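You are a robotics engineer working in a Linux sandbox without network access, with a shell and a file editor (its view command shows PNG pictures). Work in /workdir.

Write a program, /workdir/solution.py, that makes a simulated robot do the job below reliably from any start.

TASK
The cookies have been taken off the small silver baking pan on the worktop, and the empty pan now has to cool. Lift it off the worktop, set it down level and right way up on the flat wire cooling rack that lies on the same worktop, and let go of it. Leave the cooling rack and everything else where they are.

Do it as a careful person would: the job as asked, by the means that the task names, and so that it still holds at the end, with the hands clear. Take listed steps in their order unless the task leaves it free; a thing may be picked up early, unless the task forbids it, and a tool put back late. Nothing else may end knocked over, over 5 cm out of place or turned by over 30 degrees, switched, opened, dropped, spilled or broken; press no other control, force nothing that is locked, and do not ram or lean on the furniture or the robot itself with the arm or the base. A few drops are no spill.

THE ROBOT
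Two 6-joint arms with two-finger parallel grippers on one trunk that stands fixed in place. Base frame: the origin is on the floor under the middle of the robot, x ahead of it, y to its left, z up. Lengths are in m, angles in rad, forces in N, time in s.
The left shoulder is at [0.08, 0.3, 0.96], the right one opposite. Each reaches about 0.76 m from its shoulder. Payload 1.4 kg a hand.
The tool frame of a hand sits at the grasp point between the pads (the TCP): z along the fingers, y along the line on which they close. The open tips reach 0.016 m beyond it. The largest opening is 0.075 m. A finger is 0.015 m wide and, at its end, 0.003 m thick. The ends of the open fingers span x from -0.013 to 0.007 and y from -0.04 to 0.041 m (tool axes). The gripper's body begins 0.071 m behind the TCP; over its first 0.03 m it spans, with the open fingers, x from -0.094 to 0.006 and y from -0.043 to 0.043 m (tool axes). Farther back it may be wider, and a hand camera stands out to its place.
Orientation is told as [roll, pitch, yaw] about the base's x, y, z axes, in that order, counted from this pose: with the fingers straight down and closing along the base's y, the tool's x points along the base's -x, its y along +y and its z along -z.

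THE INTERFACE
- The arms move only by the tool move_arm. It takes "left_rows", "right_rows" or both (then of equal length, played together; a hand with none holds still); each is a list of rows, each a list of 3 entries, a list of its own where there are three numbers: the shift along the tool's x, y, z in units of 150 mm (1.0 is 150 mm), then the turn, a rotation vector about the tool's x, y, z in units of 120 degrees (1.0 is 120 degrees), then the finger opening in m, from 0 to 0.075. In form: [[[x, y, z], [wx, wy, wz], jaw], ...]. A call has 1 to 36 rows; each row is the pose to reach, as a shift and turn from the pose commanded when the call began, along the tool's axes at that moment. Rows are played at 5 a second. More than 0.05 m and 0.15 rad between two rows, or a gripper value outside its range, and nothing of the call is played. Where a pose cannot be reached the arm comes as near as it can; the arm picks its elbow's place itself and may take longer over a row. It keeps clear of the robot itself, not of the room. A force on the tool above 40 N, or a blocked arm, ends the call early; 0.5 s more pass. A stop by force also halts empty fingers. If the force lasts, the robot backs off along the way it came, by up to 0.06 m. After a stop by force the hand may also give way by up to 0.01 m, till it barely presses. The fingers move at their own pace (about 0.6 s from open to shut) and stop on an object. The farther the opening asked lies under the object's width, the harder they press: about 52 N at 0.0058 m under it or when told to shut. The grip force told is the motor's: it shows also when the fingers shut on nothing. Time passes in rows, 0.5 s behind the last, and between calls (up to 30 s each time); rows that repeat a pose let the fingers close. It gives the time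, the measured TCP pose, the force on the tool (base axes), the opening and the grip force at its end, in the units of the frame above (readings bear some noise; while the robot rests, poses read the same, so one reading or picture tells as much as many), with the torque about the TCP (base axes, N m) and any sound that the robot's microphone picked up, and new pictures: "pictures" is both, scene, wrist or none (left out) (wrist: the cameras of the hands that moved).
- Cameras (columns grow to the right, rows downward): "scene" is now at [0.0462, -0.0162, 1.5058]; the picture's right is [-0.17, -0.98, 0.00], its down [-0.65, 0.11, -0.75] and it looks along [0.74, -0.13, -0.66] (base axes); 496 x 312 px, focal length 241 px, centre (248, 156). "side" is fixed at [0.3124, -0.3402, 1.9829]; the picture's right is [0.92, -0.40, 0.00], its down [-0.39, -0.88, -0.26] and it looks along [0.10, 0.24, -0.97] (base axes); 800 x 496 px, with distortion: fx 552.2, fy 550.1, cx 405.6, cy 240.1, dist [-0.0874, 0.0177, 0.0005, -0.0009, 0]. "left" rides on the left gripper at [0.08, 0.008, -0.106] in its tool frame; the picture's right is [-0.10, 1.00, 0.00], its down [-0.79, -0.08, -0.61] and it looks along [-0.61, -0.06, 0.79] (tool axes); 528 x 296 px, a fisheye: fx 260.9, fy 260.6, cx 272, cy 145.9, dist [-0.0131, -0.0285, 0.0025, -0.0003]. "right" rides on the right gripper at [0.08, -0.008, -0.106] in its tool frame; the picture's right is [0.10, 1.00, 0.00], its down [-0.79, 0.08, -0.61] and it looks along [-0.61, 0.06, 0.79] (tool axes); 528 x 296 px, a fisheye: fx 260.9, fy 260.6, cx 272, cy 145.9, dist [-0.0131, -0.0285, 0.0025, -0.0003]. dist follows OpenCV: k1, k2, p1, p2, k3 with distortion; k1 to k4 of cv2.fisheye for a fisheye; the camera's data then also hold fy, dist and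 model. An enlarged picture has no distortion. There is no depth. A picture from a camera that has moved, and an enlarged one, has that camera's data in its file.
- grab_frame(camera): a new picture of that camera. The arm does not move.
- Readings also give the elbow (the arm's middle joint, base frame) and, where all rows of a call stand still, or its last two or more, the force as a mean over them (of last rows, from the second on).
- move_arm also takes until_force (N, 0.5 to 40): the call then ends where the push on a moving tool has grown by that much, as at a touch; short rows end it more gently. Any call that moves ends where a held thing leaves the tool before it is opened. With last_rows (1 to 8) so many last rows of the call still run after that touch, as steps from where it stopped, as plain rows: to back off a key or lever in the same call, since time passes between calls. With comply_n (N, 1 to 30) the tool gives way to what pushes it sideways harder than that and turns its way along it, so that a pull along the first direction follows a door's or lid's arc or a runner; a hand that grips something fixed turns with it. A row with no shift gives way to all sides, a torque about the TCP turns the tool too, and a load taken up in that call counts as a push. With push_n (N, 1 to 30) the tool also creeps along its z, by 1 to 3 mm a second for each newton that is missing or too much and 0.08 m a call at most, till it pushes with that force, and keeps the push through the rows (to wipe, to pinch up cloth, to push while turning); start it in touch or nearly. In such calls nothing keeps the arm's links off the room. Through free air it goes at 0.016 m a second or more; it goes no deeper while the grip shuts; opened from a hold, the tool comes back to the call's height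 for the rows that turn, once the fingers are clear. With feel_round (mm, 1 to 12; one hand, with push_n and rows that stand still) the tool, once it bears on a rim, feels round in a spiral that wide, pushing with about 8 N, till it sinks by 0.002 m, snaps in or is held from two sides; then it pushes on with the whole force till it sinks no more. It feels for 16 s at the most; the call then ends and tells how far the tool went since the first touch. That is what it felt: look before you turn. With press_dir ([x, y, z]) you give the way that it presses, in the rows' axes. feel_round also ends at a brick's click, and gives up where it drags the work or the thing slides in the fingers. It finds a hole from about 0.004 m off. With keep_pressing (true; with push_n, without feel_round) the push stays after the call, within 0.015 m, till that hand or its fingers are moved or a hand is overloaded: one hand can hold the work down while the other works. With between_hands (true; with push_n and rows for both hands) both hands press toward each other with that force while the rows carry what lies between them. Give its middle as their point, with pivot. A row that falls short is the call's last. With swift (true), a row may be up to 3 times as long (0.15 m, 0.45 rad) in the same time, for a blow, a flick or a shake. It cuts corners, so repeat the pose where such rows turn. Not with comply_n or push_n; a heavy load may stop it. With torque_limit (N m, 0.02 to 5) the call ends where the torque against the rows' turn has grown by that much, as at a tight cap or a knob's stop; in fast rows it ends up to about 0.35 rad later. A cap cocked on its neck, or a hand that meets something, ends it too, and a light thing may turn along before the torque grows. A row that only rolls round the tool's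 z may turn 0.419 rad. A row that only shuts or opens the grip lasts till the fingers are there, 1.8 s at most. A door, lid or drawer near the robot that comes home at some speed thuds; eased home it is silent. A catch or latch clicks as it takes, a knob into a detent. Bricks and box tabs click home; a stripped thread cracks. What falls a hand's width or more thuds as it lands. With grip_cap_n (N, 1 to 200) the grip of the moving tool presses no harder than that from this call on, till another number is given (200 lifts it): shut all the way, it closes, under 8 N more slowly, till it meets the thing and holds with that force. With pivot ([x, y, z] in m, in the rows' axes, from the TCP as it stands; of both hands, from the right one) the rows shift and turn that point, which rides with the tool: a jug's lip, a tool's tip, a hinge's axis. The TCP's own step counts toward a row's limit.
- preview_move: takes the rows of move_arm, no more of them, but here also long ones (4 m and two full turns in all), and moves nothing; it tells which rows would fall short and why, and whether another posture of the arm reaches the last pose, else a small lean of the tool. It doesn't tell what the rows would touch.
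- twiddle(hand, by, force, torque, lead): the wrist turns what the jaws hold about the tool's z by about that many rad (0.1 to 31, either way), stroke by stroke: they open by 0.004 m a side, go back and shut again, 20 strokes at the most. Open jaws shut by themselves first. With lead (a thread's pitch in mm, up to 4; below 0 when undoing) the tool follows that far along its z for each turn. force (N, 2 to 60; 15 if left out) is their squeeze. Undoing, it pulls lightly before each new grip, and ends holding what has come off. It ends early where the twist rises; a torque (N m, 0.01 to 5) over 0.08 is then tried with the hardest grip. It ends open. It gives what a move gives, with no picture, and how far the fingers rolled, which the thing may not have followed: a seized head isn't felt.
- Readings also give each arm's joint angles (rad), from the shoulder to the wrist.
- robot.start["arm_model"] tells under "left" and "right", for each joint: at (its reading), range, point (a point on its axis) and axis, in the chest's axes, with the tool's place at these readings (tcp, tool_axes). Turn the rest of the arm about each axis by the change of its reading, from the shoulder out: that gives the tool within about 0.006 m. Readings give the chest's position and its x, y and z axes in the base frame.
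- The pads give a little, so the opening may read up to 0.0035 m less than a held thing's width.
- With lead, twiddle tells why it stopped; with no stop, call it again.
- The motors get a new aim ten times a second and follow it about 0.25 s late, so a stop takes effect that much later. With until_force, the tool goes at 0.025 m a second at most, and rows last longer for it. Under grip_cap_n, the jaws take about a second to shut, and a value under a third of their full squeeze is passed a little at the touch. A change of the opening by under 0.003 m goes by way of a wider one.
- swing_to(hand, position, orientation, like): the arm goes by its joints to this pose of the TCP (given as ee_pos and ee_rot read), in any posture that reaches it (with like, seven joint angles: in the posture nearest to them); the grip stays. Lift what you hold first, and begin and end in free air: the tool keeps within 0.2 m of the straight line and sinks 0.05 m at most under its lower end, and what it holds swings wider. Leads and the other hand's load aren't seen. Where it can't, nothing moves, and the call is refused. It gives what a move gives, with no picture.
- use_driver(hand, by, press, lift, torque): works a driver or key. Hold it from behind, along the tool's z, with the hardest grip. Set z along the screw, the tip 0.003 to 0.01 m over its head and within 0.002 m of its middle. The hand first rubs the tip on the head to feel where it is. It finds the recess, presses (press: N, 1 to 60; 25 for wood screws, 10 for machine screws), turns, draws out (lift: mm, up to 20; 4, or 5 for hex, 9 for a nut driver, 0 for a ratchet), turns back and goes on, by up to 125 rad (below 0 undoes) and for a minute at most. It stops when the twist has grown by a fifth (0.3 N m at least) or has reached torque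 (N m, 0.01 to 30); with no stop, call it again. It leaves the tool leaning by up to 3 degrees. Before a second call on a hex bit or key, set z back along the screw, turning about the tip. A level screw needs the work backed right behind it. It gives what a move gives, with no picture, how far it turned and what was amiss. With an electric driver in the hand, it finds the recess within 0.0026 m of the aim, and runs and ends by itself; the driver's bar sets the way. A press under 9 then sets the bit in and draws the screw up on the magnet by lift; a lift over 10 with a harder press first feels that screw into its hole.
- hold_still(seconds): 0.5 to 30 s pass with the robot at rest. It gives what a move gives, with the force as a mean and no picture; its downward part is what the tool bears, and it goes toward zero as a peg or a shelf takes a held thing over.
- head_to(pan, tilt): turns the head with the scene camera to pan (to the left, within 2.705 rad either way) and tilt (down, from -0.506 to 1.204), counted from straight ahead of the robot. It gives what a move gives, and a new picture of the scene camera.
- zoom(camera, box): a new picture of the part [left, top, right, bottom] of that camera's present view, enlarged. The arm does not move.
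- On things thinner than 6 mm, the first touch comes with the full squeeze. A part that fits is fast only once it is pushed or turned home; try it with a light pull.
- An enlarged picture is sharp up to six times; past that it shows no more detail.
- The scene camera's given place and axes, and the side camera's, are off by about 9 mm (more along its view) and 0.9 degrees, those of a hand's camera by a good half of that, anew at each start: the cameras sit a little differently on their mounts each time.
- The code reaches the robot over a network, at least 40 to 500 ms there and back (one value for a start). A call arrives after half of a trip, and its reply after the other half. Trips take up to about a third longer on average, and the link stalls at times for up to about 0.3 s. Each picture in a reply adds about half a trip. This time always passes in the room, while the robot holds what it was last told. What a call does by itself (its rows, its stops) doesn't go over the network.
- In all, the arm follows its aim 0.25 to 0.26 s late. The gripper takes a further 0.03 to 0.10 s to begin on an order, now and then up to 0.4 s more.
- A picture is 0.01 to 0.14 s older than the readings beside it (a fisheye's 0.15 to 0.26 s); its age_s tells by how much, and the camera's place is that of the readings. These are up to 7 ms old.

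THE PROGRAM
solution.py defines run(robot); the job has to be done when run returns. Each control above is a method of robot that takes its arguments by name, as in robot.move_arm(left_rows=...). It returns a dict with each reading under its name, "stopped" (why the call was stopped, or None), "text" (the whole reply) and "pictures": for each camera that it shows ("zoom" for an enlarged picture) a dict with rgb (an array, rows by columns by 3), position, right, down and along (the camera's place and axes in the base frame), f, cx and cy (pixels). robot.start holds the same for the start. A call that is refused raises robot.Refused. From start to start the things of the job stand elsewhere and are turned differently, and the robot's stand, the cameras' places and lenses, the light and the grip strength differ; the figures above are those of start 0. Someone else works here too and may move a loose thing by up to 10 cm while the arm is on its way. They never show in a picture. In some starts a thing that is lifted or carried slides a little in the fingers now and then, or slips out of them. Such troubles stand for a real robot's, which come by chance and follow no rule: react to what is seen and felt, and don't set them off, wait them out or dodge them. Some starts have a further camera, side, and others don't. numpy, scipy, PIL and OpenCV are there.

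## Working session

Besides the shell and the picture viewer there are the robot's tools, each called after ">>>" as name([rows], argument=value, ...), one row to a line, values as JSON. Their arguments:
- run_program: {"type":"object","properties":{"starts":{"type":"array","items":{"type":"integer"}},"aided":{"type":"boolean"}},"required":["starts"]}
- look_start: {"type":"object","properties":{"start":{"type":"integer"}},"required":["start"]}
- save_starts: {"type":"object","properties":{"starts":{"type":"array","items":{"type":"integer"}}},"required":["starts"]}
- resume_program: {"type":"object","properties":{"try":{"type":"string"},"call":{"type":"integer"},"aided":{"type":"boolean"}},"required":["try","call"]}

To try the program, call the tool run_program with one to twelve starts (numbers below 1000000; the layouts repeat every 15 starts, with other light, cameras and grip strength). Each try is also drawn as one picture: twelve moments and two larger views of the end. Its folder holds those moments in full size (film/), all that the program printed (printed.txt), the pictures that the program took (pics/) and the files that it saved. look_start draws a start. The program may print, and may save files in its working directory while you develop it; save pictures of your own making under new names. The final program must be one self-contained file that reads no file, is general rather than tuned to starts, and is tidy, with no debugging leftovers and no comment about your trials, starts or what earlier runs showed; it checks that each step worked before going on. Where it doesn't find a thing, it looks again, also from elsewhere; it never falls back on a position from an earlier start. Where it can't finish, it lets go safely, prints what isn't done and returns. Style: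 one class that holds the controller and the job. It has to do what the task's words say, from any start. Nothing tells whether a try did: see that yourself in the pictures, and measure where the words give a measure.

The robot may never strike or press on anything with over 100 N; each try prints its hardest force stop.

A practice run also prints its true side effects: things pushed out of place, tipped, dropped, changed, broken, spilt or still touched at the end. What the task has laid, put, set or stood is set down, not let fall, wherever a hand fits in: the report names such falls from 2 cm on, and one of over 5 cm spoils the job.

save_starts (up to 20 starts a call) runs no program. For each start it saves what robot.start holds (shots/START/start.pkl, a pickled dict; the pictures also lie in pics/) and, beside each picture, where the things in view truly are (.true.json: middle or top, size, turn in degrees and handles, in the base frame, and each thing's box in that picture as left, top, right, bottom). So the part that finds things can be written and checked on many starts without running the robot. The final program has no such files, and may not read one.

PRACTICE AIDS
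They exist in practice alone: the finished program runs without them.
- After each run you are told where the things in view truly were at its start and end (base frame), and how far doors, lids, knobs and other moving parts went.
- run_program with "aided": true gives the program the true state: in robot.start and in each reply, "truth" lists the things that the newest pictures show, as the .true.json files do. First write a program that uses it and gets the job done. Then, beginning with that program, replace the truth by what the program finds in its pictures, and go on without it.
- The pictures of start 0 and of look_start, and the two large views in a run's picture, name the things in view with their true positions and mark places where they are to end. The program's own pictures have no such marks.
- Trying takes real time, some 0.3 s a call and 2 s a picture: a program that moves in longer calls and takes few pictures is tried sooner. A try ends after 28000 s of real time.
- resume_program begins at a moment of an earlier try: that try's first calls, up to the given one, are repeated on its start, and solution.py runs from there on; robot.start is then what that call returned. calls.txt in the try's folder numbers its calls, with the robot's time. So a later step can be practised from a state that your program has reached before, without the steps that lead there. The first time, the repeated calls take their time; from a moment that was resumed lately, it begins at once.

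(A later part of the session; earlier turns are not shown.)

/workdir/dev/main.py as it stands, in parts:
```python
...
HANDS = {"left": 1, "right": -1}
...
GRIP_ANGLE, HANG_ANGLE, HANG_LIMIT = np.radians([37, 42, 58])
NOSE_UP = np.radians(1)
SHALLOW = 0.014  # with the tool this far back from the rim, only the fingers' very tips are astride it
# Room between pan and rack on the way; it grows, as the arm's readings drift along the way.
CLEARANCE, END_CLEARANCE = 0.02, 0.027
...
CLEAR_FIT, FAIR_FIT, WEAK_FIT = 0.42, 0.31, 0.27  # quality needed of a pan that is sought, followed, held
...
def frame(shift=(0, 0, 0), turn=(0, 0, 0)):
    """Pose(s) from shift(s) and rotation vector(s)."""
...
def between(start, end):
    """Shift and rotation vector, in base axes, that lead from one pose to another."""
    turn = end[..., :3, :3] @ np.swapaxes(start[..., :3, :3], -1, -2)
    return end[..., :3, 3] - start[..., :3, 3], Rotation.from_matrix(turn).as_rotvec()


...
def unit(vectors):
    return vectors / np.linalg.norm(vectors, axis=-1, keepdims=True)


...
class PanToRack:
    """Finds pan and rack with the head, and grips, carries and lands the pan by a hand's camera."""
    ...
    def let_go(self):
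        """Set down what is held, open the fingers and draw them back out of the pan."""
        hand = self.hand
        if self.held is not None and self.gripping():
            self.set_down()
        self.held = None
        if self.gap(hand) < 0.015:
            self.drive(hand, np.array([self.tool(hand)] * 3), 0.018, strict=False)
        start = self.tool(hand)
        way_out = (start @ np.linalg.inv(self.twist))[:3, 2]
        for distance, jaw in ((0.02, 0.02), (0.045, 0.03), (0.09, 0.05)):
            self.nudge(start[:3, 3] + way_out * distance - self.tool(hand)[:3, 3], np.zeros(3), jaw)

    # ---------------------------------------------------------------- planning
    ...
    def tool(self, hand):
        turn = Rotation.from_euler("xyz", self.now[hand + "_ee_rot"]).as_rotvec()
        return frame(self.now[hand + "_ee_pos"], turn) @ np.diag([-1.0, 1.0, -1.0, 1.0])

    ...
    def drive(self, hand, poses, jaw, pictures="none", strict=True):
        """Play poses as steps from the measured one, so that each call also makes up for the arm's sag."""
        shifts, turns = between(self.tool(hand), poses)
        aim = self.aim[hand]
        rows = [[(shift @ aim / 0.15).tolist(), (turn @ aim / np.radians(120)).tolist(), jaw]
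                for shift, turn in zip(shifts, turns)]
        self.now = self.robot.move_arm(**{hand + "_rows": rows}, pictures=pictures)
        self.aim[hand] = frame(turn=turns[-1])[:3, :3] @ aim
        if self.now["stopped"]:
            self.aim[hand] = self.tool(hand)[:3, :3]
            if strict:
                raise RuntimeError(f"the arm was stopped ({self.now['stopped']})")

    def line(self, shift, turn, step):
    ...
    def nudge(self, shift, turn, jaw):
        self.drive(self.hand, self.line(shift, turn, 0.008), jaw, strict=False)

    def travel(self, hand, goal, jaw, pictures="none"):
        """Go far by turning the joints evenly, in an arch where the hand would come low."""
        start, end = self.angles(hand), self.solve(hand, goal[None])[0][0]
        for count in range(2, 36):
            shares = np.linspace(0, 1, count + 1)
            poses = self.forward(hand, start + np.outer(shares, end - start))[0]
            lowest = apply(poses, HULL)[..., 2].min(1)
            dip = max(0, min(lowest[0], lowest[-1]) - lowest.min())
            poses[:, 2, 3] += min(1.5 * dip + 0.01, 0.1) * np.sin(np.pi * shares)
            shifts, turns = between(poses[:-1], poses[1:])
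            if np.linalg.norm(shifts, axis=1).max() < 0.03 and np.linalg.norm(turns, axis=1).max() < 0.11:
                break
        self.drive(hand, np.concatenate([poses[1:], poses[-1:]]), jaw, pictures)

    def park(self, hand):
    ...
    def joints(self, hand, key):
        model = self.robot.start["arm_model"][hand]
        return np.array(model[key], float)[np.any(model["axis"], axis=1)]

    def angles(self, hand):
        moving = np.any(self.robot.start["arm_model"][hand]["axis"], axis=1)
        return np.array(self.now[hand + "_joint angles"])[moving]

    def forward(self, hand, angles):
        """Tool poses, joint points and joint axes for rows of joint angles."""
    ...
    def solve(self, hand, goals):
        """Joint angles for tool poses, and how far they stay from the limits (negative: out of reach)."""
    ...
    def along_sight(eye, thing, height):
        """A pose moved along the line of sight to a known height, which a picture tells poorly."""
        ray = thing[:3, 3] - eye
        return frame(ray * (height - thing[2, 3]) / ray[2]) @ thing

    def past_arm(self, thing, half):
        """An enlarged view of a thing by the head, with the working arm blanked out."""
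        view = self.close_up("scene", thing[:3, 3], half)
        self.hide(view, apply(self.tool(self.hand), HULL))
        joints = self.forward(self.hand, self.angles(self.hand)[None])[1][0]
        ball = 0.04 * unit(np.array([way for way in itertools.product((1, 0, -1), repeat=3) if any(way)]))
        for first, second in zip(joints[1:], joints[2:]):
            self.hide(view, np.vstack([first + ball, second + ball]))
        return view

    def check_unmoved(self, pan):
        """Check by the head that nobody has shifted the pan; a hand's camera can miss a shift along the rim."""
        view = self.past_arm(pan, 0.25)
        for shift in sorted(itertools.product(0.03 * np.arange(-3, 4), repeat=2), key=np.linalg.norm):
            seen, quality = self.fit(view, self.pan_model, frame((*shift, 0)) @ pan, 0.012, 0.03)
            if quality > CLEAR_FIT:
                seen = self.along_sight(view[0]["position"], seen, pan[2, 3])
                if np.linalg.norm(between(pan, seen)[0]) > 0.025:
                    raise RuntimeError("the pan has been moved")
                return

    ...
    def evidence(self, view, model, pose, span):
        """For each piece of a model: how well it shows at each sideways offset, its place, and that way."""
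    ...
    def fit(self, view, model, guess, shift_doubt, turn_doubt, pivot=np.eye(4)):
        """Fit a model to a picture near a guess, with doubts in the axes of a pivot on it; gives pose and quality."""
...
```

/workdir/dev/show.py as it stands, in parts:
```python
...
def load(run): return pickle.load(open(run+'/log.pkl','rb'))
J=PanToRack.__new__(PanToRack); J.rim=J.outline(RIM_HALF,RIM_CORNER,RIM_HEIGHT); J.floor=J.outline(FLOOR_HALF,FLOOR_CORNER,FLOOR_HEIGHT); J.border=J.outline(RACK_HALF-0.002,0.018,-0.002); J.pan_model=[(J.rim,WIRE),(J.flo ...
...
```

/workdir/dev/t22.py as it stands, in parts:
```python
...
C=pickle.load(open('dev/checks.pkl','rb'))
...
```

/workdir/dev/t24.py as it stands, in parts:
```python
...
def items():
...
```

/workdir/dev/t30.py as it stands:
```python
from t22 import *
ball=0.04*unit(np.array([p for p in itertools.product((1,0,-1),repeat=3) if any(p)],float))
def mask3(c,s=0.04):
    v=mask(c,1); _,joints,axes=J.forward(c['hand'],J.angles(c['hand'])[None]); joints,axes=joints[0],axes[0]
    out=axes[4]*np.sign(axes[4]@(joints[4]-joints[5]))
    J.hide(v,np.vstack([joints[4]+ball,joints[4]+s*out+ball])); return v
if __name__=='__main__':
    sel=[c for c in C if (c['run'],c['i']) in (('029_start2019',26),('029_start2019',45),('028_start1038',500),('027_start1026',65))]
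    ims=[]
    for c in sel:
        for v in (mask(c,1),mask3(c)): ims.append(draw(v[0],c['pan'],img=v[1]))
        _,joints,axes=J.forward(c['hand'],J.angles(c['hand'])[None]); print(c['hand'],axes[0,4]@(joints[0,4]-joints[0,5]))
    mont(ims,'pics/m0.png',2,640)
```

View /workdir/pics/m0.png

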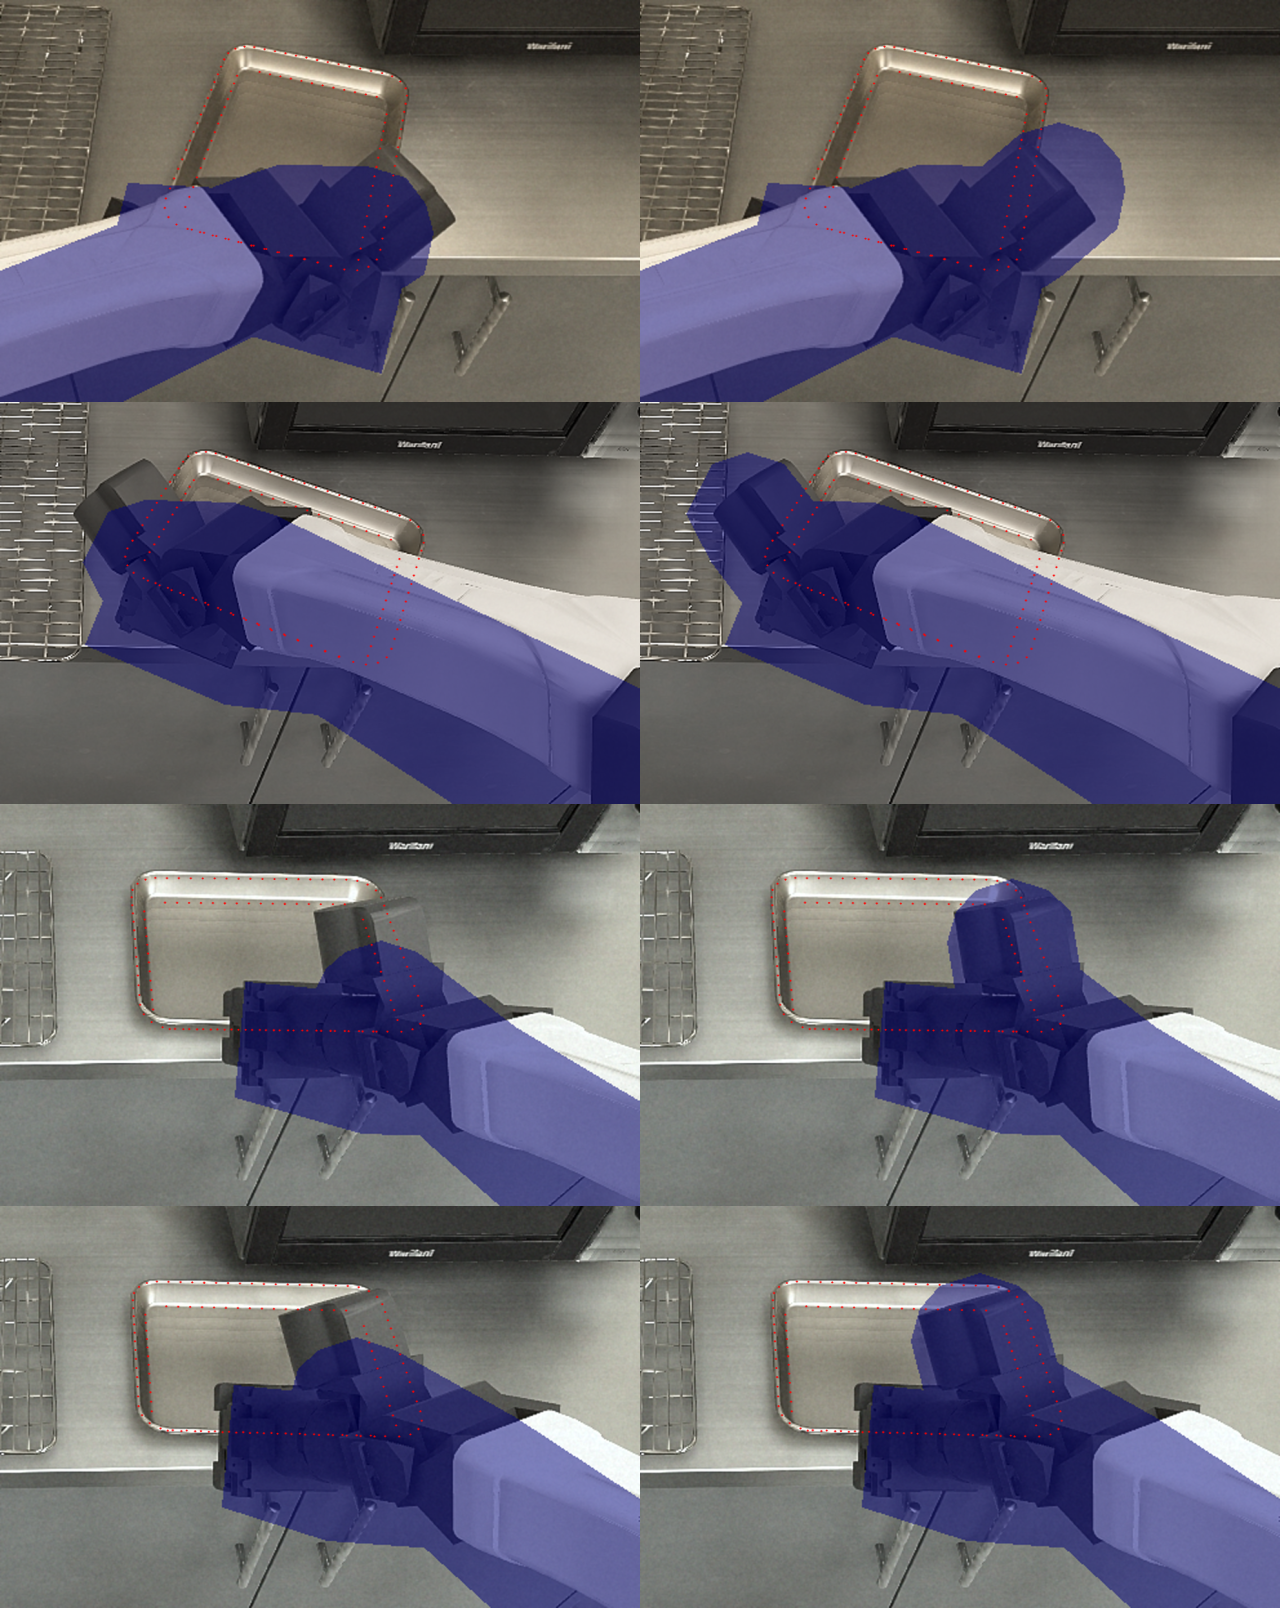

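```bash
cd /workdir && cat > dev/t31.py <<'E'
from t30 import *
from multiprocessing import Pool
def one(a):
    k,seed=a; c=C[k]; v=mask3(c,0.035); pan=c['pan']; out=[]
    J.random=np.random.default_rng(100*k+seed)
    for shift in sorted(itertools.product(0.03*np.arange(-3,4),repeat=2),key=np.linalg.norm):
        seen,q=J.fit(v,J.pan_model,frame((*shift,0))@pan,0.012,0.03)
        sc=J.evidence(v,J.pan_model,seen,0)[0][:len(J.rim[0]),0]; dz=seen[2,3]-pan[2,3]
        seen=J.along_sight(v[0]['position'],seen,pan[2,3]); out.append((q,*(seen-pan)[:2,3],np.nansum(sc-0.25),np.isfinite(sc).sum(),dz))
        if seed and q>0.42: break
        if not seed and len(out)>=21 and max(o[0] for o in out)>0.42: break
    return np.array(out)
if __name__=='__main__':
    with Pool(2) as p: R=p.map(one,[(k,m) for k in range(len(C)) for m in range(4)],4)
    pickle.dump(R,open('dev/t31.pkl','wb'))
    for k,c in enumerate(C):
        s='%s %4d %s true %3.0f'%(c['run'],c['i'],c['hand'][0],np.linalg.norm(c['true'])*1e3); ds=[]
        for m in range(4):
            o=R[4*k+m]; ok=np.where(o[:,0]>0.42)[0]
            s+=' | q0 %.2f'%o[0,0]+(' q %.2f d%3.0f'%(o[ok[0],0],np.hypot(*o[ok[0],1:3])*1e3) if len(ok) else ' '*12); ds.append(o[0,0])
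        o=R[4*k]; d=np.hypot(o[:,1],o[:,2]); b=o[:,3].argmax(); far=np.hypot(*(o[:,1:3]-o[b,1:3]).T)>0.02
        s+=' || best sum %.1f d%3.0f n%2d; other q %.2f sum %.1f'%(o[b,3],d[b]*1e3,o[b,4],o[far,0].max(),o[far,3].max())
        if min(ds)<0.52 or o[far,0].max()>0.42 or d[b]>0.015: print(s)
E
OMP_NUM_THREADS=1 OPENBLAS_NUM_THREADS=1 timeout 570 python dev/t31.py
```

```text
027_start1026   65 l true   0 | q0 0.60 q 0.60 d  1 | q0 0.59 q 0.59 d  1 | q0 0.61 q 0.61 d  2 | q0 0.61 q 0.61 d  1 || best sum 6.7 d  3 n19; other q 0.55 sum 4.8
027_start1026   99 l true   0 | q0 0.59 q 0.59 d  1 | q0 0.61 q 0.61 d  1 | q0 0.57 q 0.57 d  1 | q0 0.60 q 0.60 d  1 || best sum 7.0 d  2 n19; other q 0.52 sum 4.6
027_start1027   86 r true  56 | q0 0.22 q 0.62 d 56 | q0 0.22 q 0.63 d 56 | q0 0.20 q 0.62 d 57 | q0 0.22 q 0.63 d 56 || best sum 6.9 d 57 n18; other q 0.46 sum 5.9
027_start1027  150 r true   0 | q0 0.56 q 0.56 d  1 | q0 0.57 q 0.57 d  1 | q0 0.59 q 0.59 d  1 | q0 0.61 q 0.61 d  1 || best sum 6.1 d  1 n18; other q 0.49 sum 4.1
027_start1027  188 r true   6 | q0 0.61 q 0.61 d  5 | q0 0.60 q 0.60 d  5 | q0 0.60 q 0.60 d  5 | q0 0.61 q 0.61 d  5 || best sum 6.8 d  5 n19; other q 0.52 sum 4.6
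027_start1028   70 l true  55 | q0 0.21 q 0.63 d 52 | q0 0.22 q 0.62 d 51 | q0 0.22 q 0.63 d 55 | q0 0.22 q 0.63 d 54 || best sum 6.2 d 55 n16; other q 0.31 sum 2.5
027_start1028  222 r true   0 | q0 0.61 q 0.61 d  1 | q0 0.61 q 0.61 d  1 | q0 0.58 q 0.58 d  2 | q0 0.62 q 0.62 d  1 || best sum 4.9 d  7 n14; other q 0.55 sum 4.5
027_start1028  292 l true   0 | q0 0.62 q 0.62 d  2 | q0 0.60 q 0.60 d  1 | q0 0.60 q 0.60 d  2 | q0 0.61 q 0.61 d  1 || best sum 5.2 d  2 n14; other q 0.44 sum 2.9
027_start1028  730 l true   6 | q0 0.60 q 0.60 d  6 | q0 0.59 q 0.59 d  7 | q0 0.61 q 0.61 d  6 | q0 0.61 q 0.61 d  7 || best sum 10.6 d  6 n30; other q 0.51 sum 7.2
027_start1028  815 l true   0 | q0 0.61 q 0.61 d  1 | q0 0.61 q 0.61 d  0 | q0 0.61 q 0.61 d  1 | q0 0.61 q 0.61 d  1 || best sum 10.8 d  1 n29; other q 0.55 sum 8.1
027_start1028  896 l true   0 | q0 0.57 q 0.57 d  0 | q0 0.59 q 0.59 d  0 | q0 0.59 q 0.59 d  0 | q0 0.61 q 0.61 d  1 || best sum 11.2 d  0 n32; other q 0.52 sum 8.2
027_start1028  938 l true   5 | q0 0.63 q 0.63 d  5 | q0 0.63 q 0.63 d  5 | q0 0.62 q 0.62 d  5 | q0 0.63 q 0.63 d  5 || best sum 11.1 d  5 n29; other q 0.49 sum 7.8
027_start1029   94 r true  60 | q0 0.21 q 0.67 d 61 | q0 0.21 q 0.53 d 52 | q0 0.22 q 0.67 d 62 | q0 0.22 q 0.65 d 63 || best sum 9.2 d 61 n22; other q 0.30 sum 6.2
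027_start1029  158 r true   0 | q0 0.63 q 0.63 d  2 | q0 0.65 q 0.65 d  1 | q0 0.64 q 0.64 d  1 | q0 0.63 q 0.63 d  1 || best sum 7.8 d  2 n20; other q 0.56 sum 5.5
027_start1029  200 r true   7 | q0 0.62 q 0.62 d  7 | q0 0.62 q 0.62 d  7 | q0 0.62 q 0.62 d  8 | q0 0.62 q 0.62 d  7 || best sum 7.4 d  7 n19; other q 0.55 sum 5.1
027_start1029  605 l true   0 | q0 0.60 q 0.60 d  1 | q0 0.58 q 0.58 d  1 | q0 0.59 q 0.59 d  2 | q0 0.58 q 0.58 d  2 || best sum 4.9 d  2 n15; other q 0.48 sum 3.7
027_start1029  639 l true   1 | q0 0.48 q 0.48 d  2 | q0 0.48 q 0.48 d  2 | q0 0.42 q 0.42 d  1 | q0 0.50 q 0.50 d  2 || best sum 5.4 d  2 n19; other q 0.49 sum 3.9
027_start1030   86 r true  54 | q0 0.28 q 0.59 d 54 | q0 0.20 q 0.60 d 54 | q0 0.20 q 0.59 d 54 | q0 0.27 q 0.59 d 54 || best sum 7.4 d 54 n21; other q 0.44 sum 5.7
027_start1030  150 r true   0 | q0 0.64 q 0.64 d  0 | q0 0.61 q 0.61 d  1 | q0 0.62 q 0.62 d  0 | q0 0.63 q 0.63 d  0 || best sum 8.6 d  0 n22; other q 0.52 sum 4.5
027_start1030  188 r true   3 | q0 0.59 q 0.59 d  3 | q0 0.58 q 0.58 d  3 | q0 0.59 q 0.59 d  4 | q0 0.60 q 0.60 d  3 || best sum 8.1 d  3 n24; other q 0.47 sum 4.4
027_start1030  636 l true   0 | q0 0.61 q 0.61 d  1 | q0 0.63 q 0.63 d  0 | q0 0.60 q 0.60 d  1 | q0 0.60 q 0.60 d  0 || best sum 11.5 d  1 n31; other q 0.49 sum 8.5
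027_start1030  674 l true   3 | q0 0.61 q 0.61 d  3 | q0 0.62 q 0.62 d  3 | q0 0.62 q 0.62 d  3 | q0 0.62 q 0.62 d  3 || best sum 11.2 d  3 n30; other q 0.52 sum 8.3
027_start1032   66 r true   0 | q0 0.60 q 0.60 d  1 | q0 0.60 q 0.60 d  0 | q0 0.59 q 0.59 d  0 | q0 0.60 q 0.60 d  0 || best sum 9.1 d  1 n26; other q 0.47 sum 5.2
027_start1032  108 r true   7 | q0 0.59 q 0.59 d  7 | q0 0.59 q 0.59 d  7 | q0 0.59 q 0.59 d  8 | q0 0.58 q 0.58 d  7 || best sum 8.6 d  8 n25; other q 0.48 sum 5.3
027_start1035  558 r true   0 | q0 0.62 q 0.62 d  0 | q0 0.62 q 0.62 d  1 | q0 0.59 q 0.59 d  1 | q0 0.61 q 0.61 d  1 || best sum 8.3 d  2 n23; other q 0.52 sum 6.6
027_start1035  596 r true   5 | q0 0.61 q 0.61 d  6 | q0 0.62 q 0.62 d  5 | q0 0.61 q 0.61 d  6 | q0 0.61 q 0.61 d  5 || best sum 7.8 d  6 n21; other q 0.50 sum 6.6
028_start1028  144 r true  53 | q0 0.32 q 0.68 d 53 | q0 0.30 q 0.67 d 52 | q0 0.30 q 0.68 d 53 | q0 0.28 q 0.67 d 52 || best sum 5.6 d 53 n13; other q 0.32 sum 2.8
028_start1028  182 r true  53 | q0 0.30 q 0.63 d 52 | q0 0.29 q 0.59 d 52 | q0 0.29 q 0.64 d 52 | q0 0.24 q 0.60 d 52 || best sum 5.5 d 52 n14; other q 0.54 sum 4.6
028_start1028  372 l true   0 | q0 0.63 q 0.63 d  1 | q0 0.65 q 0.65 d  0 | q0 0.65 q 0.65 d  0 | q0 0.63 q 0.63 d  0 || best sum 7.3 d  1 n19; other q 0.44 sum 3.2
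028_start1028  402 l true   2 | q0 0.64 q 0.64 d  1 | q0 0.64 q 0.64 d  1 | q0 0.64 q 0.64 d  1 | q0 0.65 q 0.65 d  1 || best sum 8.3 d  1 n21; other q 0.54 sum 5.5
028_start1028  723 l true   0 | q0 0.59 q 0.59 d  0 | q0 0.58 q 0.58 d  1 | q0 0.58 q 0.58 d  0 | q0 0.58 q 0.58 d  1 || best sum 10.9 d  0 n32; other q 0.46 sum 7.3
028_start1028  769 l true   5 | q0 0.61 q 0.61 d  6 | q0 0.61 q 0.61 d  6 | q0 0.61 q 0.61 d  6 | q0 0.60 q 0.60 d  6 || best sum 11.1 d  6 n31; other q 0.48 sum 7.3
028_start1036   66 l true   0 | q0 0.67 q 0.67 d  0 | q0 0.67 q 0.67 d  0 | q0 0.67 q 0.67 d  0 | q0 0.67 q 0.67 d  0 || best sum 13.6 d  0 n32; other q 0.52 sum 8.6
028_start1036  112 l true   2 | q0 0.66 q 0.66 d  2 | q0 0.66 q 0.66 d  2 | q0 0.65 q 0.65 d  2 | q0 0.67 q 0.67 d  2 || best sum 12.2 d  2 n29; other q 0.53 sum 7.6
028_start1037   92 r true  51 | q0 0.23 q 0.61 d 51 | q0 0.24 q 0.61 d 51 | q0 0.23 q 0.62 d 51 | q0 0.23 q 0.62 d 51 || best sum 10.8 d 51 n28; other q 0.23 sum 2.5
028_start1038   62 l true   0 | q0 0.62 q 0.62 d  2 | q0 0.63 q 0.63 d  2 | q0 0.61 q 0.61 d  2 | q0 0.63 q 0.63 d  2 || best sum 5.6 d  3 n14; other q 0.49 sum 3.5
028_start1038  104 l true   3 | q0 0.60 q 0.60 d  3 | q0 0.60 q 0.60 d  3 | q0 0.61 q 0.61 d  4 | q0 0.65 q 0.65 d  3 || best sum 6.4 d  4 n16; other q 0.51 sum 3.7
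028_start1038  500 r true   0 | q0 0.55 q 0.55 d  2 | q0 0.52 q 0.52 d  2 | q0 0.58 q 0.58 d  1 | q0 0.56 q 0.56 d  1 || best sum 5.7 d  4 n16; other q 0.50 sum 3.7
028_start1038  550 r true   5 | q0 0.57 q 0.57 d  6 | q0 0.56 q 0.56 d  6 | q0 0.54 q 0.54 d  4 | q0 0.56 q 0.56 d  4 || best sum 5.6 d  6 n16; other q 0.50 sum 4.0
028_start1038  627 l true   0 | q0 0.63 q 0.63 d  0 | q0 0.62 q 0.62 d  0 | q0 0.65 q 0.65 d  0 | q0 0.63 q 0.63 d  0 || best sum 8.3 d  0 n22; other q 0.48 sum 4.5
028_start1038  665 l true   3 | q0 0.62 q 0.62 d  3 | q0 0.63 q 0.63 d  3 | q0 0.62 q 0.62 d  2 | q0 0.63 q 0.63 d  3 || best sum 9.2 d  3 n23; other q 0.51 sum 5.2
028_start1038 1065 l true   0 | q0 0.63 q 0.63 d  1 | q0 0.61 q 0.61 d  1 | q0 0.62 q 0.62 d  1 | q0 0.63 q 0.63 d  1 || best sum 12.7 d  1 n33; other q 0.46 sum 7.7
028_start1038 1099 l true   6 | q0 0.62 q 0.62 d  7 | q0 0.61 q 0.61 d  7 | q0 0.61 q 0.61 d  7 | q0 0.62 q 0.62 d  7 || best sum 11.4 d  7 n31; other q 0.46 sum 7.6
028_start1038 1346 l true   0 | q0 0.57 q 0.57 d  0 | q0 0.59 q 0.59 d  1 | q0 0.59 q 0.59 d  1 | q0 0.60 q 0.60 d  0 || best sum 8.1 d  3 n24; other q 0.55 sum 7.0
028_start1038 1380 l true   1 | q0 0.59 q 0.59 d  1 | q0 0.59 q 0.59 d  1 | q0 0.59 q 0.59 d  1 | q0 0.60 q 0.60 d  1 || best sum 8.8 d  1 n25; other q 0.55 sum 7.1
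028_start1039   74 r true  31 | q0 0.65 q 0.65 d 29 | q0 0.64 q 0.64 d 29 | q0 0.64 q 0.64 d 30 | q0 0.65 q 0.65 d 29 || best sum 7.0 d 31 n17; other q 0.37 sum 2.6
028_start1040   62 r true   0 | q0 0.64 q 0.64 d  1 | q0 0.63 q 0.63 d  2 | q0 0.64 q 0.64 d  1 | q0 0.63 q 0.63 d  1 || best sum 7.9 d  1 n20; other q 0.43 sum 6.4
028_start1040  104 r true   4 | q0 0.64 q 0.64 d  4 | q0 0.63 q 0.63 d  4 | q0 0.64 q 0.64 d  3 | q0 0.61 q 0.61 d  4 || best sum 7.2 d  4 n18; other q 0.47 sum 5.9
029_start2013   19 l true nan | q0 0.60 q 0.60 d  1 | q0 0.62 q 0.62 d  1 | q0 0.61 q 0.61 d  1 | q0 0.61 q 0.61 d  1 || best sum 5.4 d  5 n14; other q 0.49 sum 3.5
029_start2013   33 l true nan | q0 0.61 q 0.61 d  3 | q0 0.62 q 0.62 d  3 | q0 0.62 q 0.62 d  3 | q0 0.63 q 0.63 d  3 || best sum 7.4 d  3 n19; other q 0.46 sum 3.6
029_start2013   79 l true nan | q0 0.59 q 0.59 d  1 | q0 0.59 q 0.59 d  1 | q0 0.61 q 0.61 d  2 | q0 0.60 q 0.60 d  2 || best sum 9.1 d  1 n26; other q 0.51 sum 6.3
029_start2013   92 l true nan | q0 0.58 q 0.58 d 13 | q0 0.58 q 0.58 d 13 | q0 0.59 q 0.59 d 13 | q0 0.58 q 0.58 d 13 || best sum 7.7 d 13 n23; other q 0.52 sum 5.7
029_start2014   17 r true nan | q0 0.61 q 0.61 d  0 | q0 0.61 q 0.61 d  1 | q0 0.62 q 0.62 d  0 | q0 0.62 q 0.62 d  0 || best sum 6.2 d  3 n17; other q 0.52 sum 4.1
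029_start2014   27 r true nan | q0 0.56 q 0.56 d  2 | q0 0.55 q 0.55 d  2 | q0 0.55 q 0.55 d  2 | q0 0.58 q 0.58 d  2 || best sum 7.2 d  3 n21; other q 0.48 sum 4.1
029_start2015   23 r true nan | q0 0.23 q 0.67 d 59 | q0 0.21 q 0.67 d 59 | q0 0.23 q 0.67 d 59 | q0 0.22 q 0.65 d 59 || best sum 9.2 d 58 n22; other q 0.35 sum 5.3
029_start2015   54 r true nan | q0 0.61 q 0.61 d 10 | q0 0.61 q 0.61 d 10 | q0 0.62 q 0.62 d  9 | q0 0.64 q 0.64 d  7 || best sum 7.2 d  8 n19; other q 0.53 sum 4.9
029_start2016   13 l true nan | q0 0.57 q 0.57 d  1 | q0 0.58 q 0.58 d  1 | q0 0.58 q 0.58 d  1 | q0 0.57 q 0.57 d  1 || best sum 6.2 d  2 n19; other q 0.57 sum 5.5
029_start2016   22 l true nan | q0 0.60 q 0.60 d  2 | q0 0.60 q 0.60 d  3 | q0 0.59 q 0.59 d  3 | q0 0.58 q 0.58 d  2 || best sum 6.7 d  2 n19; other q 0.58 sum 5.5
029_start2017   33 r true nan | q0 0.63 q 0.63 d  1 | q0 0.63 q 0.63 d  0 | q0 0.63 q 0.63 d  0 | q0 0.63 q 0.63 d  0 || best sum 10.0 d  1 n26; other q 0.52 sum 5.6
029_start2017   43 r true nan | q0 0.61 q 0.61 d  6 | q0 0.62 q 0.62 d  6 | q0 0.61 q 0.61 d  5 | q0 0.59 q 0.59 d  6 || best sum 9.7 d  8 n25; other q 0.55 sum 6.9
029_start2017  105 l true nan | q0 0.61 q 0.61 d  7 | q0 0.61 q 0.61 d  7 | q0 0.60 q 0.60 d  6 | q0 0.59 q 0.59 d  6 || best sum 10.5 d  7 n29; other q 0.46 sum 7.2
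029_start2018   15 r true nan | q0 0.49 q 0.49 d  1 | q0 0.49 q 0.49 d  0 | q0 0.49 q 0.49 d  2 | q0 0.48 q 0.48 d  2 || best sum 4.5 d  1 n17; other q 0.50 sum 4.0
029_start2018   48 l true nan | q0 0.58 q 0.58 d  3 | q0 0.58 q 0.58 d  3 | q0 0.58 q 0.58 d  3 | q0 0.58 q 0.58 d  3 || best sum 7.0 d  3 n21; other q 0.43 sum 3.4
029_start2018  104 l true nan | q0 0.60 q 0.60 d  0 | q0 0.59 q 0.59 d  0 | q0 0.60 q 0.60 d  0 | q0 0.60 q 0.60 d  0 || best sum 11.3 d  0 n32; other q 0.44 sum 7.1
029_start2018  115 l true nan | q0 0.58 q 0.58 d  4 | q0 0.59 q 0.59 d  4 | q0 0.58 q 0.58 d  4 | q0 0.59 q 0.59 d  4 || best sum 10.7 d  4 n31; other q 0.49 sum 8.0
029_start2019   15 r true nan | q0 0.64 q 0.64 d  0 | q0 0.62 q 0.62 d  1 | q0 0.64 q 0.64 d  0 | q0 0.63 q 0.63 d  1 || best sum 8.5 d  2 n22; other q 0.56 sum 6.3
029_start2019   26 r true nan | q0 0.64 q 0.64 d  7 | q0 0.64 q 0.64 d  7 | q0 0.63 q 0.63 d  7 | q0 0.65 q 0.65 d  6 || best sum 8.3 d  7 n21; other q 0.55 sum 5.7
029_start2019   45 r true nan | q0 0.64 q 0.64 d  1 | q0 0.64 q 0.64 d  0 | q0 0.65 q 0.65 d  0 | q0 0.64 q 0.64 d  0 || best sum 7.0 d  3 n18; other q 0.53 sum 5.0
029_start2019   63 r true nan | q0 0.64 q 0.64 d  1 | q0 0.64 q 0.64 d  0 | q0 0.64 q 0.64 d  0 | q0 0.64 q 0.64 d  1 || best sum 8.6 d  1 n22; other q 0.52 sum 5.7
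029_start2019   74 r true nan | q0 0.65 q 0.65 d  6 | q0 0.64 q 0.64 d  6 | q0 0.64 q 0.64 d  6 | q0 0.65 q 0.65 d  6 || best sum 8.9 d  7 n22; other q 0.53 sum 5.4
029_start2019  140 l true nan | q0 0.56 q 0.56 d  1 | q0 0.56 q 0.56 d  2 | q0 0.55 q 0.55 d  2 | q0 0.54 q 0.54 d  2 || best sum 5.1 d  3 n16; other q 0.57 sum 3.8
029_start2019  149 l true nan | q0 0.55 q 0.55 d  1 | q0 0.51 q 0.51 d  2 | q0 0.51 q 0.51 d  1 | q0 0.55 q 0.55 d  0 || best sum 5.7 d  2 n20; other q 0.56 sum 3.8
029_start2019  189 l true nan | q0 0.59 q 0.59 d  4 | q0 0.48 q 0.48 d  3 | q0 0.60 q 0.60 d  3 | q0 0.57 q 0.57 d  3 || best sum 4.3 d  4 n12; other q 0.53 sum 4.2
029_start2019  198 l true nan | q0 0.51 q 0.51 d  5 | q0 0.56 q 0.56 d  4 | q0 0.53 q 0.53 d  4 | q0 0.57 q 0.57 d  3 || best sum 3.9 d  3 n15; other q 0.48 sum 3.7
029_start2020   33 r true nan | q0 0.56 q 0.56 d  0 | q0 0.57 q 0.57 d  0 | q0 0.56 q 0.56 d  1 | q0 0.55 q 0.55 d  0 || best sum 7.3 d  0 n22; other q 0.45 sum 3.8
029_start2020   46 r true nan | q0 0.58 q 0.58 d  1 | q0 0.57 q 0.57 d  2 | q0 0.58 q 0.58 d  1 | q0 0.58 q 0.58 d  2 || best sum 8.6 d  1 n25; other q 0.50 sum 4.8
029_start2020   99 l true nan | q0 0.60 q 0.60 d  0 | q0 0.60 q 0.60 d  0 | q0 0.60 q 0.60 d  0 | q0 0.60 q 0.60 d  0 || best sum 11.7 d  0 n33; other q 0.45 sum 7.7
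029_start2020  110 l true nan | q0 0.57 q 0.57 d  4 | q0 0.56 q 0.56 d  4 | q0 0.57 q 0.57 d  4 | q0 0.57 q 0.57 d  2 || best sum 10.5 d  2 n31; other q 0.44 sum 7.6
029_start2022   17 r true nan | q0 0.63 q 0.63 d  0 | q0 0.63 q 0.63 d  0 | q0 0.62 q 0.62 d  0 | q0 0.63 q 0.63 d  0 || best sum 10.1 d  0 n27; other q 0.51 sum 6.4
029_start2022   28 r true nan | q0 0.62 q 0.62 d  8 | q0 0.62 q 0.62 d  8 | q0 0.62 q 0.62 d  8 | q0 0.63 q 0.63 d  8 || best sum 8.8 d  8 n24; other q 0.51 sum 5.9
029_start2023   16 r true nan | q0 0.67 q 0.67 d  1 | q0 0.66 q 0.66 d  1 | q0 0.67 q 0.67 d  1 | q0 0.65 q 0.65 d  2 || best sum 4.7 d  4 n11; other q 0.60 sum 3.6
029_start2023   25 r true nan | q0 0.65 q 0.65 d  3 | q0 0.64 q 0.64 d  3 | q0 0.63 q 0.63 d  4 | q0 0.64 q 0.64 d  3 || best sum 5.2 d  3 n13; other q 0.59 sum 4.7
029_start2023   77 l true nan | q0 0.65 q 0.65 d  1 | q0 0.66 q 0.66 d  2 | q0 0.64 q 0.64 d  0 | q0 0.64 q 0.64 d  1 || best sum 6.5 d  1 n16; other q 0.59 sum 4.8
029_start2023   86 l true nan | q0 0.64 q 0.64 d  3 | q0 0.65 q 0.65 d  3 | q0 0.66 q 0.66 d  3 | q0 0.66 q 0.66 d  2 || best sum 6.4 d  6 n16; other q 0.57 sum 4.4
029_start2023  132 l true nan | q0 0.59 q 0.59 d  2 | q0 0.59 q 0.59 d  1 | q0 0.56 q 0.56 d  2 | q0 0.59 q 0.59 d  1 || best sum 10.7 d  1 n31; other q 0.46 sum 6.6
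029_start2023  183 l true nan | q0 0.63 q 0.63 d  2 | q0 0.63 q 0.63 d  2 | q0 0.62 q 0.62 d  2 | q0 0.64 q 0.64 d  2 || best sum 6.9 d 44 n22; other q 0.64 sum 6.7
```

```bash
cd /workdir && python - <<'E'
s=open('dev/main.py').read()
def rep(old,new):
    global s
    assert s.count(old)==1,old; s=s.replace(old,new)
rep('''        joints = self.forward(self.hand, self.angles(self.hand)[None])[1][0]
        ball = 0.04 * unit(np.array([way for way in itertools.product((1, 0, -1), repeat=3) if any(way)]))
        for first, second in zip(joints[1:], joints[2:]):
''','''        _, (joints,), (axes,) = self.forward(self.hand, self.angles(self.hand)[None])
        wrist_motor = joints[4], joints[4] + 0.035 * HANDS[self.hand] * axes[4]
        ball = 0.04 * unit(np.array([way for way in itertools.product((1, 0, -1), repeat=3) if any(way)]))
        for first, second in (*zip(joints[1:], joints[2:]), wrist_motor):
''')
rep('''            if quality > CLEAR_FIT:
                seen = self.along''','''            if quality > CLEAR_FIT - 0.05 * (not any(shift)):  # the expected place needs less proof
                seen = self.along''')
rep('''        if self.now["stopped"]:
            self.aim[hand] = self.tool(hand)[:3, :3]
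            if strict:
                raise RuntimeError(f"the arm was stopped ({self.now['stopped']})")
''','''        if self.now["stopped"] or "out of reach" in self.now["text"]:  # not all rows have been played
            self.aim[hand] = self.tool(hand)[:3, :3]
        if self.now["stopped"] and strict:
            raise RuntimeError(f"the arm was stopped ({self.now['stopped']})")
''')
rep('''        """Go far by turning the joints evenly, in an arch where the hand would come low."""
''','''        """Go far with an empty hand, and on again where the arm has fallen short on the way."""
        for _ in range(4):
            self.aim[hand] = self.tool(hand)[:3, :3]  # with no load the hand is turned as it was told
            self.drive(hand, self.arch(hand, goal), jaw, pictures)
            if np.linalg.norm(between(self.tool(hand), goal)[0]) < 0.04:
                return
        raise RuntimeError(f"the {hand} hand does not get to where it is sent")

    def arch(self, hand, goal):
        """Poses that turn the joints evenly to a goal, raised where the hand would come low."""
''')
rep('''        self.drive(hand, np.concatenate([poses[1:], poses[-1:]]), jaw, pictures)
''','''        return np.concatenate([poses[1:], poses[-1:]])
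''')
rep('''        start = self.tool(hand)
        way_out = (start @ np.linalg.inv(self.twist))[:3, 2]
        for distance, jaw in ((0.02, 0.02), (0.045, 0.03), (0.09, 0.05)):
            self.nudge(start[:3, 3] + way_out * distance - self.tool(hand)[:3, 3], np.zeros(3), jaw)
''','''        start = self.tool(hand)[:3, 3]
        way_out = (self.tool(hand) @ np.linalg.inv(self.twist))[:3, 2]
        # A stretched arm cannot go straight back, so it comes toward its shoulder as the fingers get free.
        inward = unit((self.joints(hand, "point")[0] - start) * (1, 1, 0)) * (self.angles(hand)[2] < STRETCHED)
        for back, bend, jaw in ((0.02, 0.003, 0.02), (0.045, 0.018, 0.03), (0.09, 0.045, 0.05)):
            self.nudge(start + back * way_out + bend * inward - self.tool(hand)[:3, 3], np.zeros(3), jaw)
''')
rep('''NOSE_UP = np.radians(1)
''','''NOSE_UP = np.radians(1)
STRETCHED = 0.7  # with the elbow bent by less, the hand is close to the end of its reach
''')
open('dev/main.py','w').write(s)
E
awk 'length>118' dev/main.py; cat > dev/t32.py <<'E'
from show import *; import glob, types
np.set_printoptions(precision=2,suppress=True,linewidth=220)
for run in sorted(glob.glob('runs/0[123]*')):
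    try: L=load(run)
    except Exception: continue
    if not isinstance(L[0],dict) or L[0].get('kind')!='start': continue
    J.robot=types.SimpleNamespace(start=L[0]['r']); tw=None
    for i,e in enumerate(L):
        if e.get('twist') is not None: tw=e['twist']
        if e['kind']=='call' and e['name']=='move_arm' and e['stack'][-2:]==['let_go','drive']:
            h='left' if 'left_rows' in e['kw'] else 'right'; J.now=e['r']; a=J.angles(h)
            if a[2]<0.8:
                T=J.tool(h); way=(T@np.linalg.inv(tw))[:3,2]; inward=unit((J.joints(h,'point')[0]-T[:3,3])*(1,1,0))
                old=np.array([frame(way*d)@T for d in (.02,.045,.09)]); new=np.array([frame(way*d+inward*b)@T for d,b in ((.02,.003),(.045,.018),(.09,.045))])
                print(run[5:],h,'elbow %.2f'%a[2],'old',J.solve(h,old)[0][:,2],'new',J.solve(h,new)[0][:,2],'margin',J.solve(h,new)[1],'inward.way %.2f'%(inward@way))
E
python dev/t32.py
```

```text
010_start5 right elbow 0.38 old [0.43 0.43 0.3 ] new [0.52 0.77 0.98] margin [0.22 0.46 0.44] inward.way 0.49
014_start12 right elbow 0.69 old [0.71 0.73 0.7 ] new [0.76 0.94 1.14] margin [0.46 0.64 0.84] inward.way 0.45
017_start27 right elbow 0.34 old [0.43 0.46 0.38] new [0.52 0.79 1.03] margin [0.22 0.49 0.73] inward.way 0.44
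018_start1001 right elbow 0.45 old [0.3 0.3 0.3] new [0.44 0.65 0.79] margin [0.14 0.35 0.49] inward.way 0.29
018_start1002 right elbow 0.53 old [0.58 0.6  0.57] new [0.64 0.86 1.08] margin [0.34 0.56 0.78] inward.way 0.45
023_start1016 right elbow 0.78 old [0.72 0.63 0.3 ] new [0.77 0.87 0.96] margin [0.47 0.57 0.61] inward.way 0.29
023_start1017 right elbow 0.41 old [0.5  0.55 0.57] new [0.57 0.83 1.08] margin [0.27 0.53 0.78] inward.way 0.48
023_start1018 right elbow 0.62 old [0.69 0.74 0.79] new [0.73 0.95 1.18] margin [0.43 0.51 0.52] inward.way 0.55
024_start1023 right elbow 0.77 old [0.8  0.84 0.86] new [0.84 1.02 1.22] margin [0.54 0.72 0.78] inward.way 0.56
027_start1029 right elbow 0.74 old [0.8  0.84 0.87] new [0.83 1.02 1.24] margin [0.53 0.72 0.94] inward.way 0.55
027_start1032 right elbow 0.46 old [0.51 0.53 0.48] new [0.58 0.82 1.05] margin [0.28 0.52 0.75] inward.way 0.44
028_start1037 right elbow 0.76 old [0.81 0.85 0.88] new [0.84 1.03 1.24] margin [0.54 0.73 0.87] inward.way 0.54
028_start1039 right elbow 0.77 old [0.73 0.65 0.3 ] new [0.77 0.88 0.98] margin [0.47 0.58 0.65] inward.way 0.31
028_start1040 right elbow 0.66 old [0.69 0.71 0.69] new [0.74 0.92 1.12] margin [0.44 0.62 0.67] inward.way 0.51
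```

```bash
cd /workdir && sed -i 's/^STRETCHED = 0.7  # with the elbow bent by less, the hand is close to the end of its reach/STRETCHED = 1.3  # with the elbow bent by less, the hand is within 0.1 m of the end of its reach/' dev/main.py && cat > dev/t32.py <<'E'
from show import *; import glob, types
np.set_printoptions(precision=2,suppress=True,linewidth=220); O=[]
for run in sorted(glob.glob('runs/0[123]*')):
    try: L=load(run)
    except Exception: continue
    if not isinstance(L[0],dict) or L[0].get('kind')!='start': continue
    J.robot=types.SimpleNamespace(start=L[0]['r']); tw=None
    for i,e in enumerate(L):
        if e.get('twist') is not None: tw=e['twist']
        if e['kind']=='call' and e['name']=='move_arm' and e['stack'][-2:]==['let_go','drive']:
            h='left' if 'left_rows' in e['kw'] else 'right'; J.now=e['r']; a=J.angles(h)
            T=J.tool(h); way=(T@np.linalg.inv(tw))[:3,2]; inward=unit((J.joints(h,'point')[0]-T[:3,3])*(1,1,0))*(a[2]<STRETCHED)
            old=np.array([frame(way*d)@T for d in (.02,.045,.09)]); new=np.array([frame(way*d+inward*b)@T for d,b in ((.02,.003),(.045,.018),(.09,.045))])
            (ao,mo),(an,mn)=J.solve(h,old),J.solve(h,new); O.append((a[2],ao[-1,2],an[-1,2],mo.min(),mn.min(),inward@way,new[-1,0,3]))
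O=np.array(O); print(len(O)); print('elbow0 old new margin_old margin_new inward.way x'); print(np.percentile(O,[0,2,10,50,100],axis=0)); print(O[np.argsort(O[:,2])[:5]]); print(O[np.argsort(O[:,4])[:5]])
E
python dev/t32.py; grep -n STRETCHED dev/main.py
```

```text
135
elbow0 old new margin_old margin_new inward.way x
[[ 0.34  0.3   0.62 -0.85  0.14  0.    0.33]
 [ 0.44  0.3   0.93 -0.24  0.22  0.    0.35]
 [ 0.79  0.67  1.09  0.26  0.3   0.    0.37]
 [ 1.69  1.7   1.7   0.51  0.57  0.    0.41]
 [ 2.38  2.47  2.47  1.05  1.05  0.68  0.54]]
[[ 0.81  0.3   0.62 -0.85  0.15  0.06  0.54]
 [ 0.45  0.3   0.79 -0.73  0.14  0.29  0.38]
 [ 0.95  0.3   0.87 -0.44  0.33  0.09  0.54]
 [ 0.78  0.3   0.96 -0.14  0.47  0.29  0.37]
 [ 0.38  0.3   0.98 -0.04  0.22  0.49  0.41]]
[[ 0.45  0.3   0.79 -0.73  0.14  0.29  0.38]
 [ 0.81  0.3   0.62 -0.85  0.15  0.06  0.54]
 [ 0.38  0.3   0.98 -0.04  0.22  0.49  0.41]
 [ 0.34  0.38  1.03  0.08  0.22  0.44  0.38]
 [ 1.06  0.79  1.15  0.13  0.24  0.36  0.44]]
26:STRETCHED = 1.3  # with the elbow bent by less, the hand is within 0.1 m of the end of its reach
311:        inward = unit((self.joints(hand, "point")[0] - start) * (1, 1, 0)) * (self.angles(hand)[2] < STRETCHED)
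```

```bash
cd /workdir && python -c "
import pickle; s=pickle.load(open('runs/031_start2022/s.pkl','rb')); print(list(s['pictures']))"; cat dev/main.py > solution.py; cat >> solution.py <<'E'


PanToRack.camera_offset = lambda self, hand: np.zeros(3)
_drive = PanToRack.drive
def drive(self, hand, poses, *a, **k):
    _drive(self, hand, poses, *a, **k)
    print(hand, len(poses), self.now[hand + "_ee_pos"], self.now[hand + "_joint angles"], [v for k, v in self.now.items() if "reach" in k])
PanToRack.drive = drive
E
```

```text
[]
```

>>> resume_program(try="runs/029_start2022", call=50)

```text
start 2022: the program ran to its end; ended at 96 s after 7 calls; force stops 0; side effects: none; picture: runs/033_start2022/film.png
truly, at the start (base frame, m): small baking pan middle [0.654, -0.121, 0.922], turned 18.0 degrees; cooling rack top [0.59, 0.196, 0.928], turned 0.0 degrees; cooling rack middle [0.59, 0.196, 0.919], turned 0.0 degrees; top supply cupboard drawer middle [0.663, 0.428, 0.787], slid to 0.0 (shut 0.0, open 0.475); dish cloth middle [0.602, 0.558, 0.911], its own corners [[0.433, 0.717, 0.911], [0.444, 0.412, 0.912], [0.752, 0.411, 0.911], [0.741, 0.715, 0.911]], 100% lying open; mini oven door middle [0.667, -0.401, 1.053], turned to -0.0 degrees (shut 0.0, open 88.0); right supply cupboard cupboard door middle [0.465, -0.475, 0.515], turned to 0.0 degrees (shut 0.0, open 94.0); second supply cupboard drawer middle [0.663, 0.428, 0.641], slid to 0.0 (shut 0.0, open 0.475)
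truly, at the end (base frame, m): small baking pan middle [0.575, 0.204, 0.94], turned 3.0 degrees; cooling rack top [0.59, 0.196, 0.928], turned 0.0 degrees; dish cloth middle [0.602, 0.558, 0.911], its own corners [[0.433, 0.717, 0.911], [0.444, 0.412, 0.912], [0.752, 0.411, 0.911], [0.741, 0.715, 0.911]], 100% lying open; cooling rack middle [0.59, 0.196, 0.919], turned 0.0 degrees; mini oven door middle [0.667, -0.401, 1.053], turned to -0.0 degrees (shut 0.0, open 88.0); mini oven timer dial middle [0.653, -0.622, 1.004], turned to -0.0 degrees (shut 0.0, open 270.0)
truly, parts that move: top supply cupboard drawer slides from 0 (shut) to 475 (open) mm: 0 at the start, 0 to 0 on the way, 0 at the end; mini oven door turns from 0 (shut) to 88 (open) degrees: -0 at the start, -0 to -0 on the way, -0 at the end; right supply cupboard cupboard door turns from 0 (shut) to 94 (open) degrees: 0 at the start, 0 to 0 on the way, 0 at the end; second supply cupboard drawer slides from 0 (shut) to 475 (open) mm: 0 at the start, 0 to 0 on the way, 0 at the end; mini oven timer dial turns from 0 (shut) to 270 (open) degrees: -0 at the start, -0 to -0 on the way, -0 at the end
right 36 [0.2454, -0.449, 1.0219] [-0.693, -0.318, 0.0, 1.93, 1.129, 1.541, -0.028] []
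Done: the pan lies level on the cooling rack and the hands are clear.
```

>>> resume_program(try="runs/029_start2022", call=51)

```text
start 2022: the program ran to its end; ended at 97 s after 7 calls; force stops 0; side effects: none; picture: runs/034_start2022/film.png
truly, at the start (base frame, m): small baking pan middle [0.654, -0.121, 0.922], turned 18.0 degrees; cooling rack top [0.59, 0.196, 0.928], turned 0.0 degrees; cooling rack middle [0.59, 0.196, 0.919], turned 0.0 degrees; top supply cupboard drawer middle [0.663, 0.428, 0.787], slid to 0.0 (shut 0.0, open 0.475); dish cloth middle [0.602, 0.558, 0.911], its own corners [[0.433, 0.717, 0.911], [0.444, 0.412, 0.912], [0.752, 0.411, 0.911], [0.741, 0.715, 0.911]], 100% lying open; mini oven door middle [0.667, -0.401, 1.053], turned to -0.0 degrees (shut 0.0, open 88.0); right supply cupboard cupboard door middle [0.465, -0.475, 0.515], turned to 0.0 degrees (shut 0.0, open 94.0); second supply cupboard drawer middle [0.663, 0.428, 0.641], slid to 0.0 (shut 0.0, open 0.475)
truly, at the end (base frame, m): small baking pan middle [0.575, 0.204, 0.94], turned 3.0 degrees; cooling rack top [0.59, 0.196, 0.928], turned 0.0 degrees; dish cloth middle [0.602, 0.558, 0.911], its own corners [[0.433, 0.717, 0.911], [0.444, 0.412, 0.912], [0.752, 0.411, 0.911], [0.741, 0.715, 0.911]], 100% lying open; mini oven door middle [0.667, -0.401, 1.053], turned to -0.0 degrees (shut 0.0, open 88.0); cooling rack middle [0.59, 0.196, 0.919], turned 0.0 degrees; mini oven timer dial middle [0.653, -0.622, 1.004], turned to -0.0 degrees (shut 0.0, open 270.0); mini oven temperature dial middle [0.653, -0.622, 1.102], turned to -0.0 degrees (shut 0.0, open 270.0)
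truly, parts that move: top supply cupboard drawer slides from 0 (shut) to 475 (open) mm: 0 at the start, 0 to 0 on the way, 0 at the end; mini oven door turns from 0 (shut) to 88 (open) degrees: -0 at the start, -0 to -0 on the way, -0 at the end; right supply cupboard cupboard door turns from 0 (shut) to 94 (open) degrees: 0 at the start, 0 to 0 on the way, 0 at the end; second supply cupboard drawer slides from 0 (shut) to 475 (open) mm: 0 at the start, 0 to 0 on the way, 0 at the end; mini oven timer dial turns from 0 (shut) to 270 (open) degrees: -0 at the start, -0 to -0 on the way, -0 at the end; mini oven temperature dial turns from 0 (shut) to 270 (open) degrees: -0 at the start, -0 to -0 on the way, -0 at the end
right 34 [0.2484, -0.4505, 1.0147] [-0.679, -0.297, 0.0, 1.943, 1.11, 1.557, -0.024] []
Done: the pan lies level on the cooling rack and the hands are clear.
```

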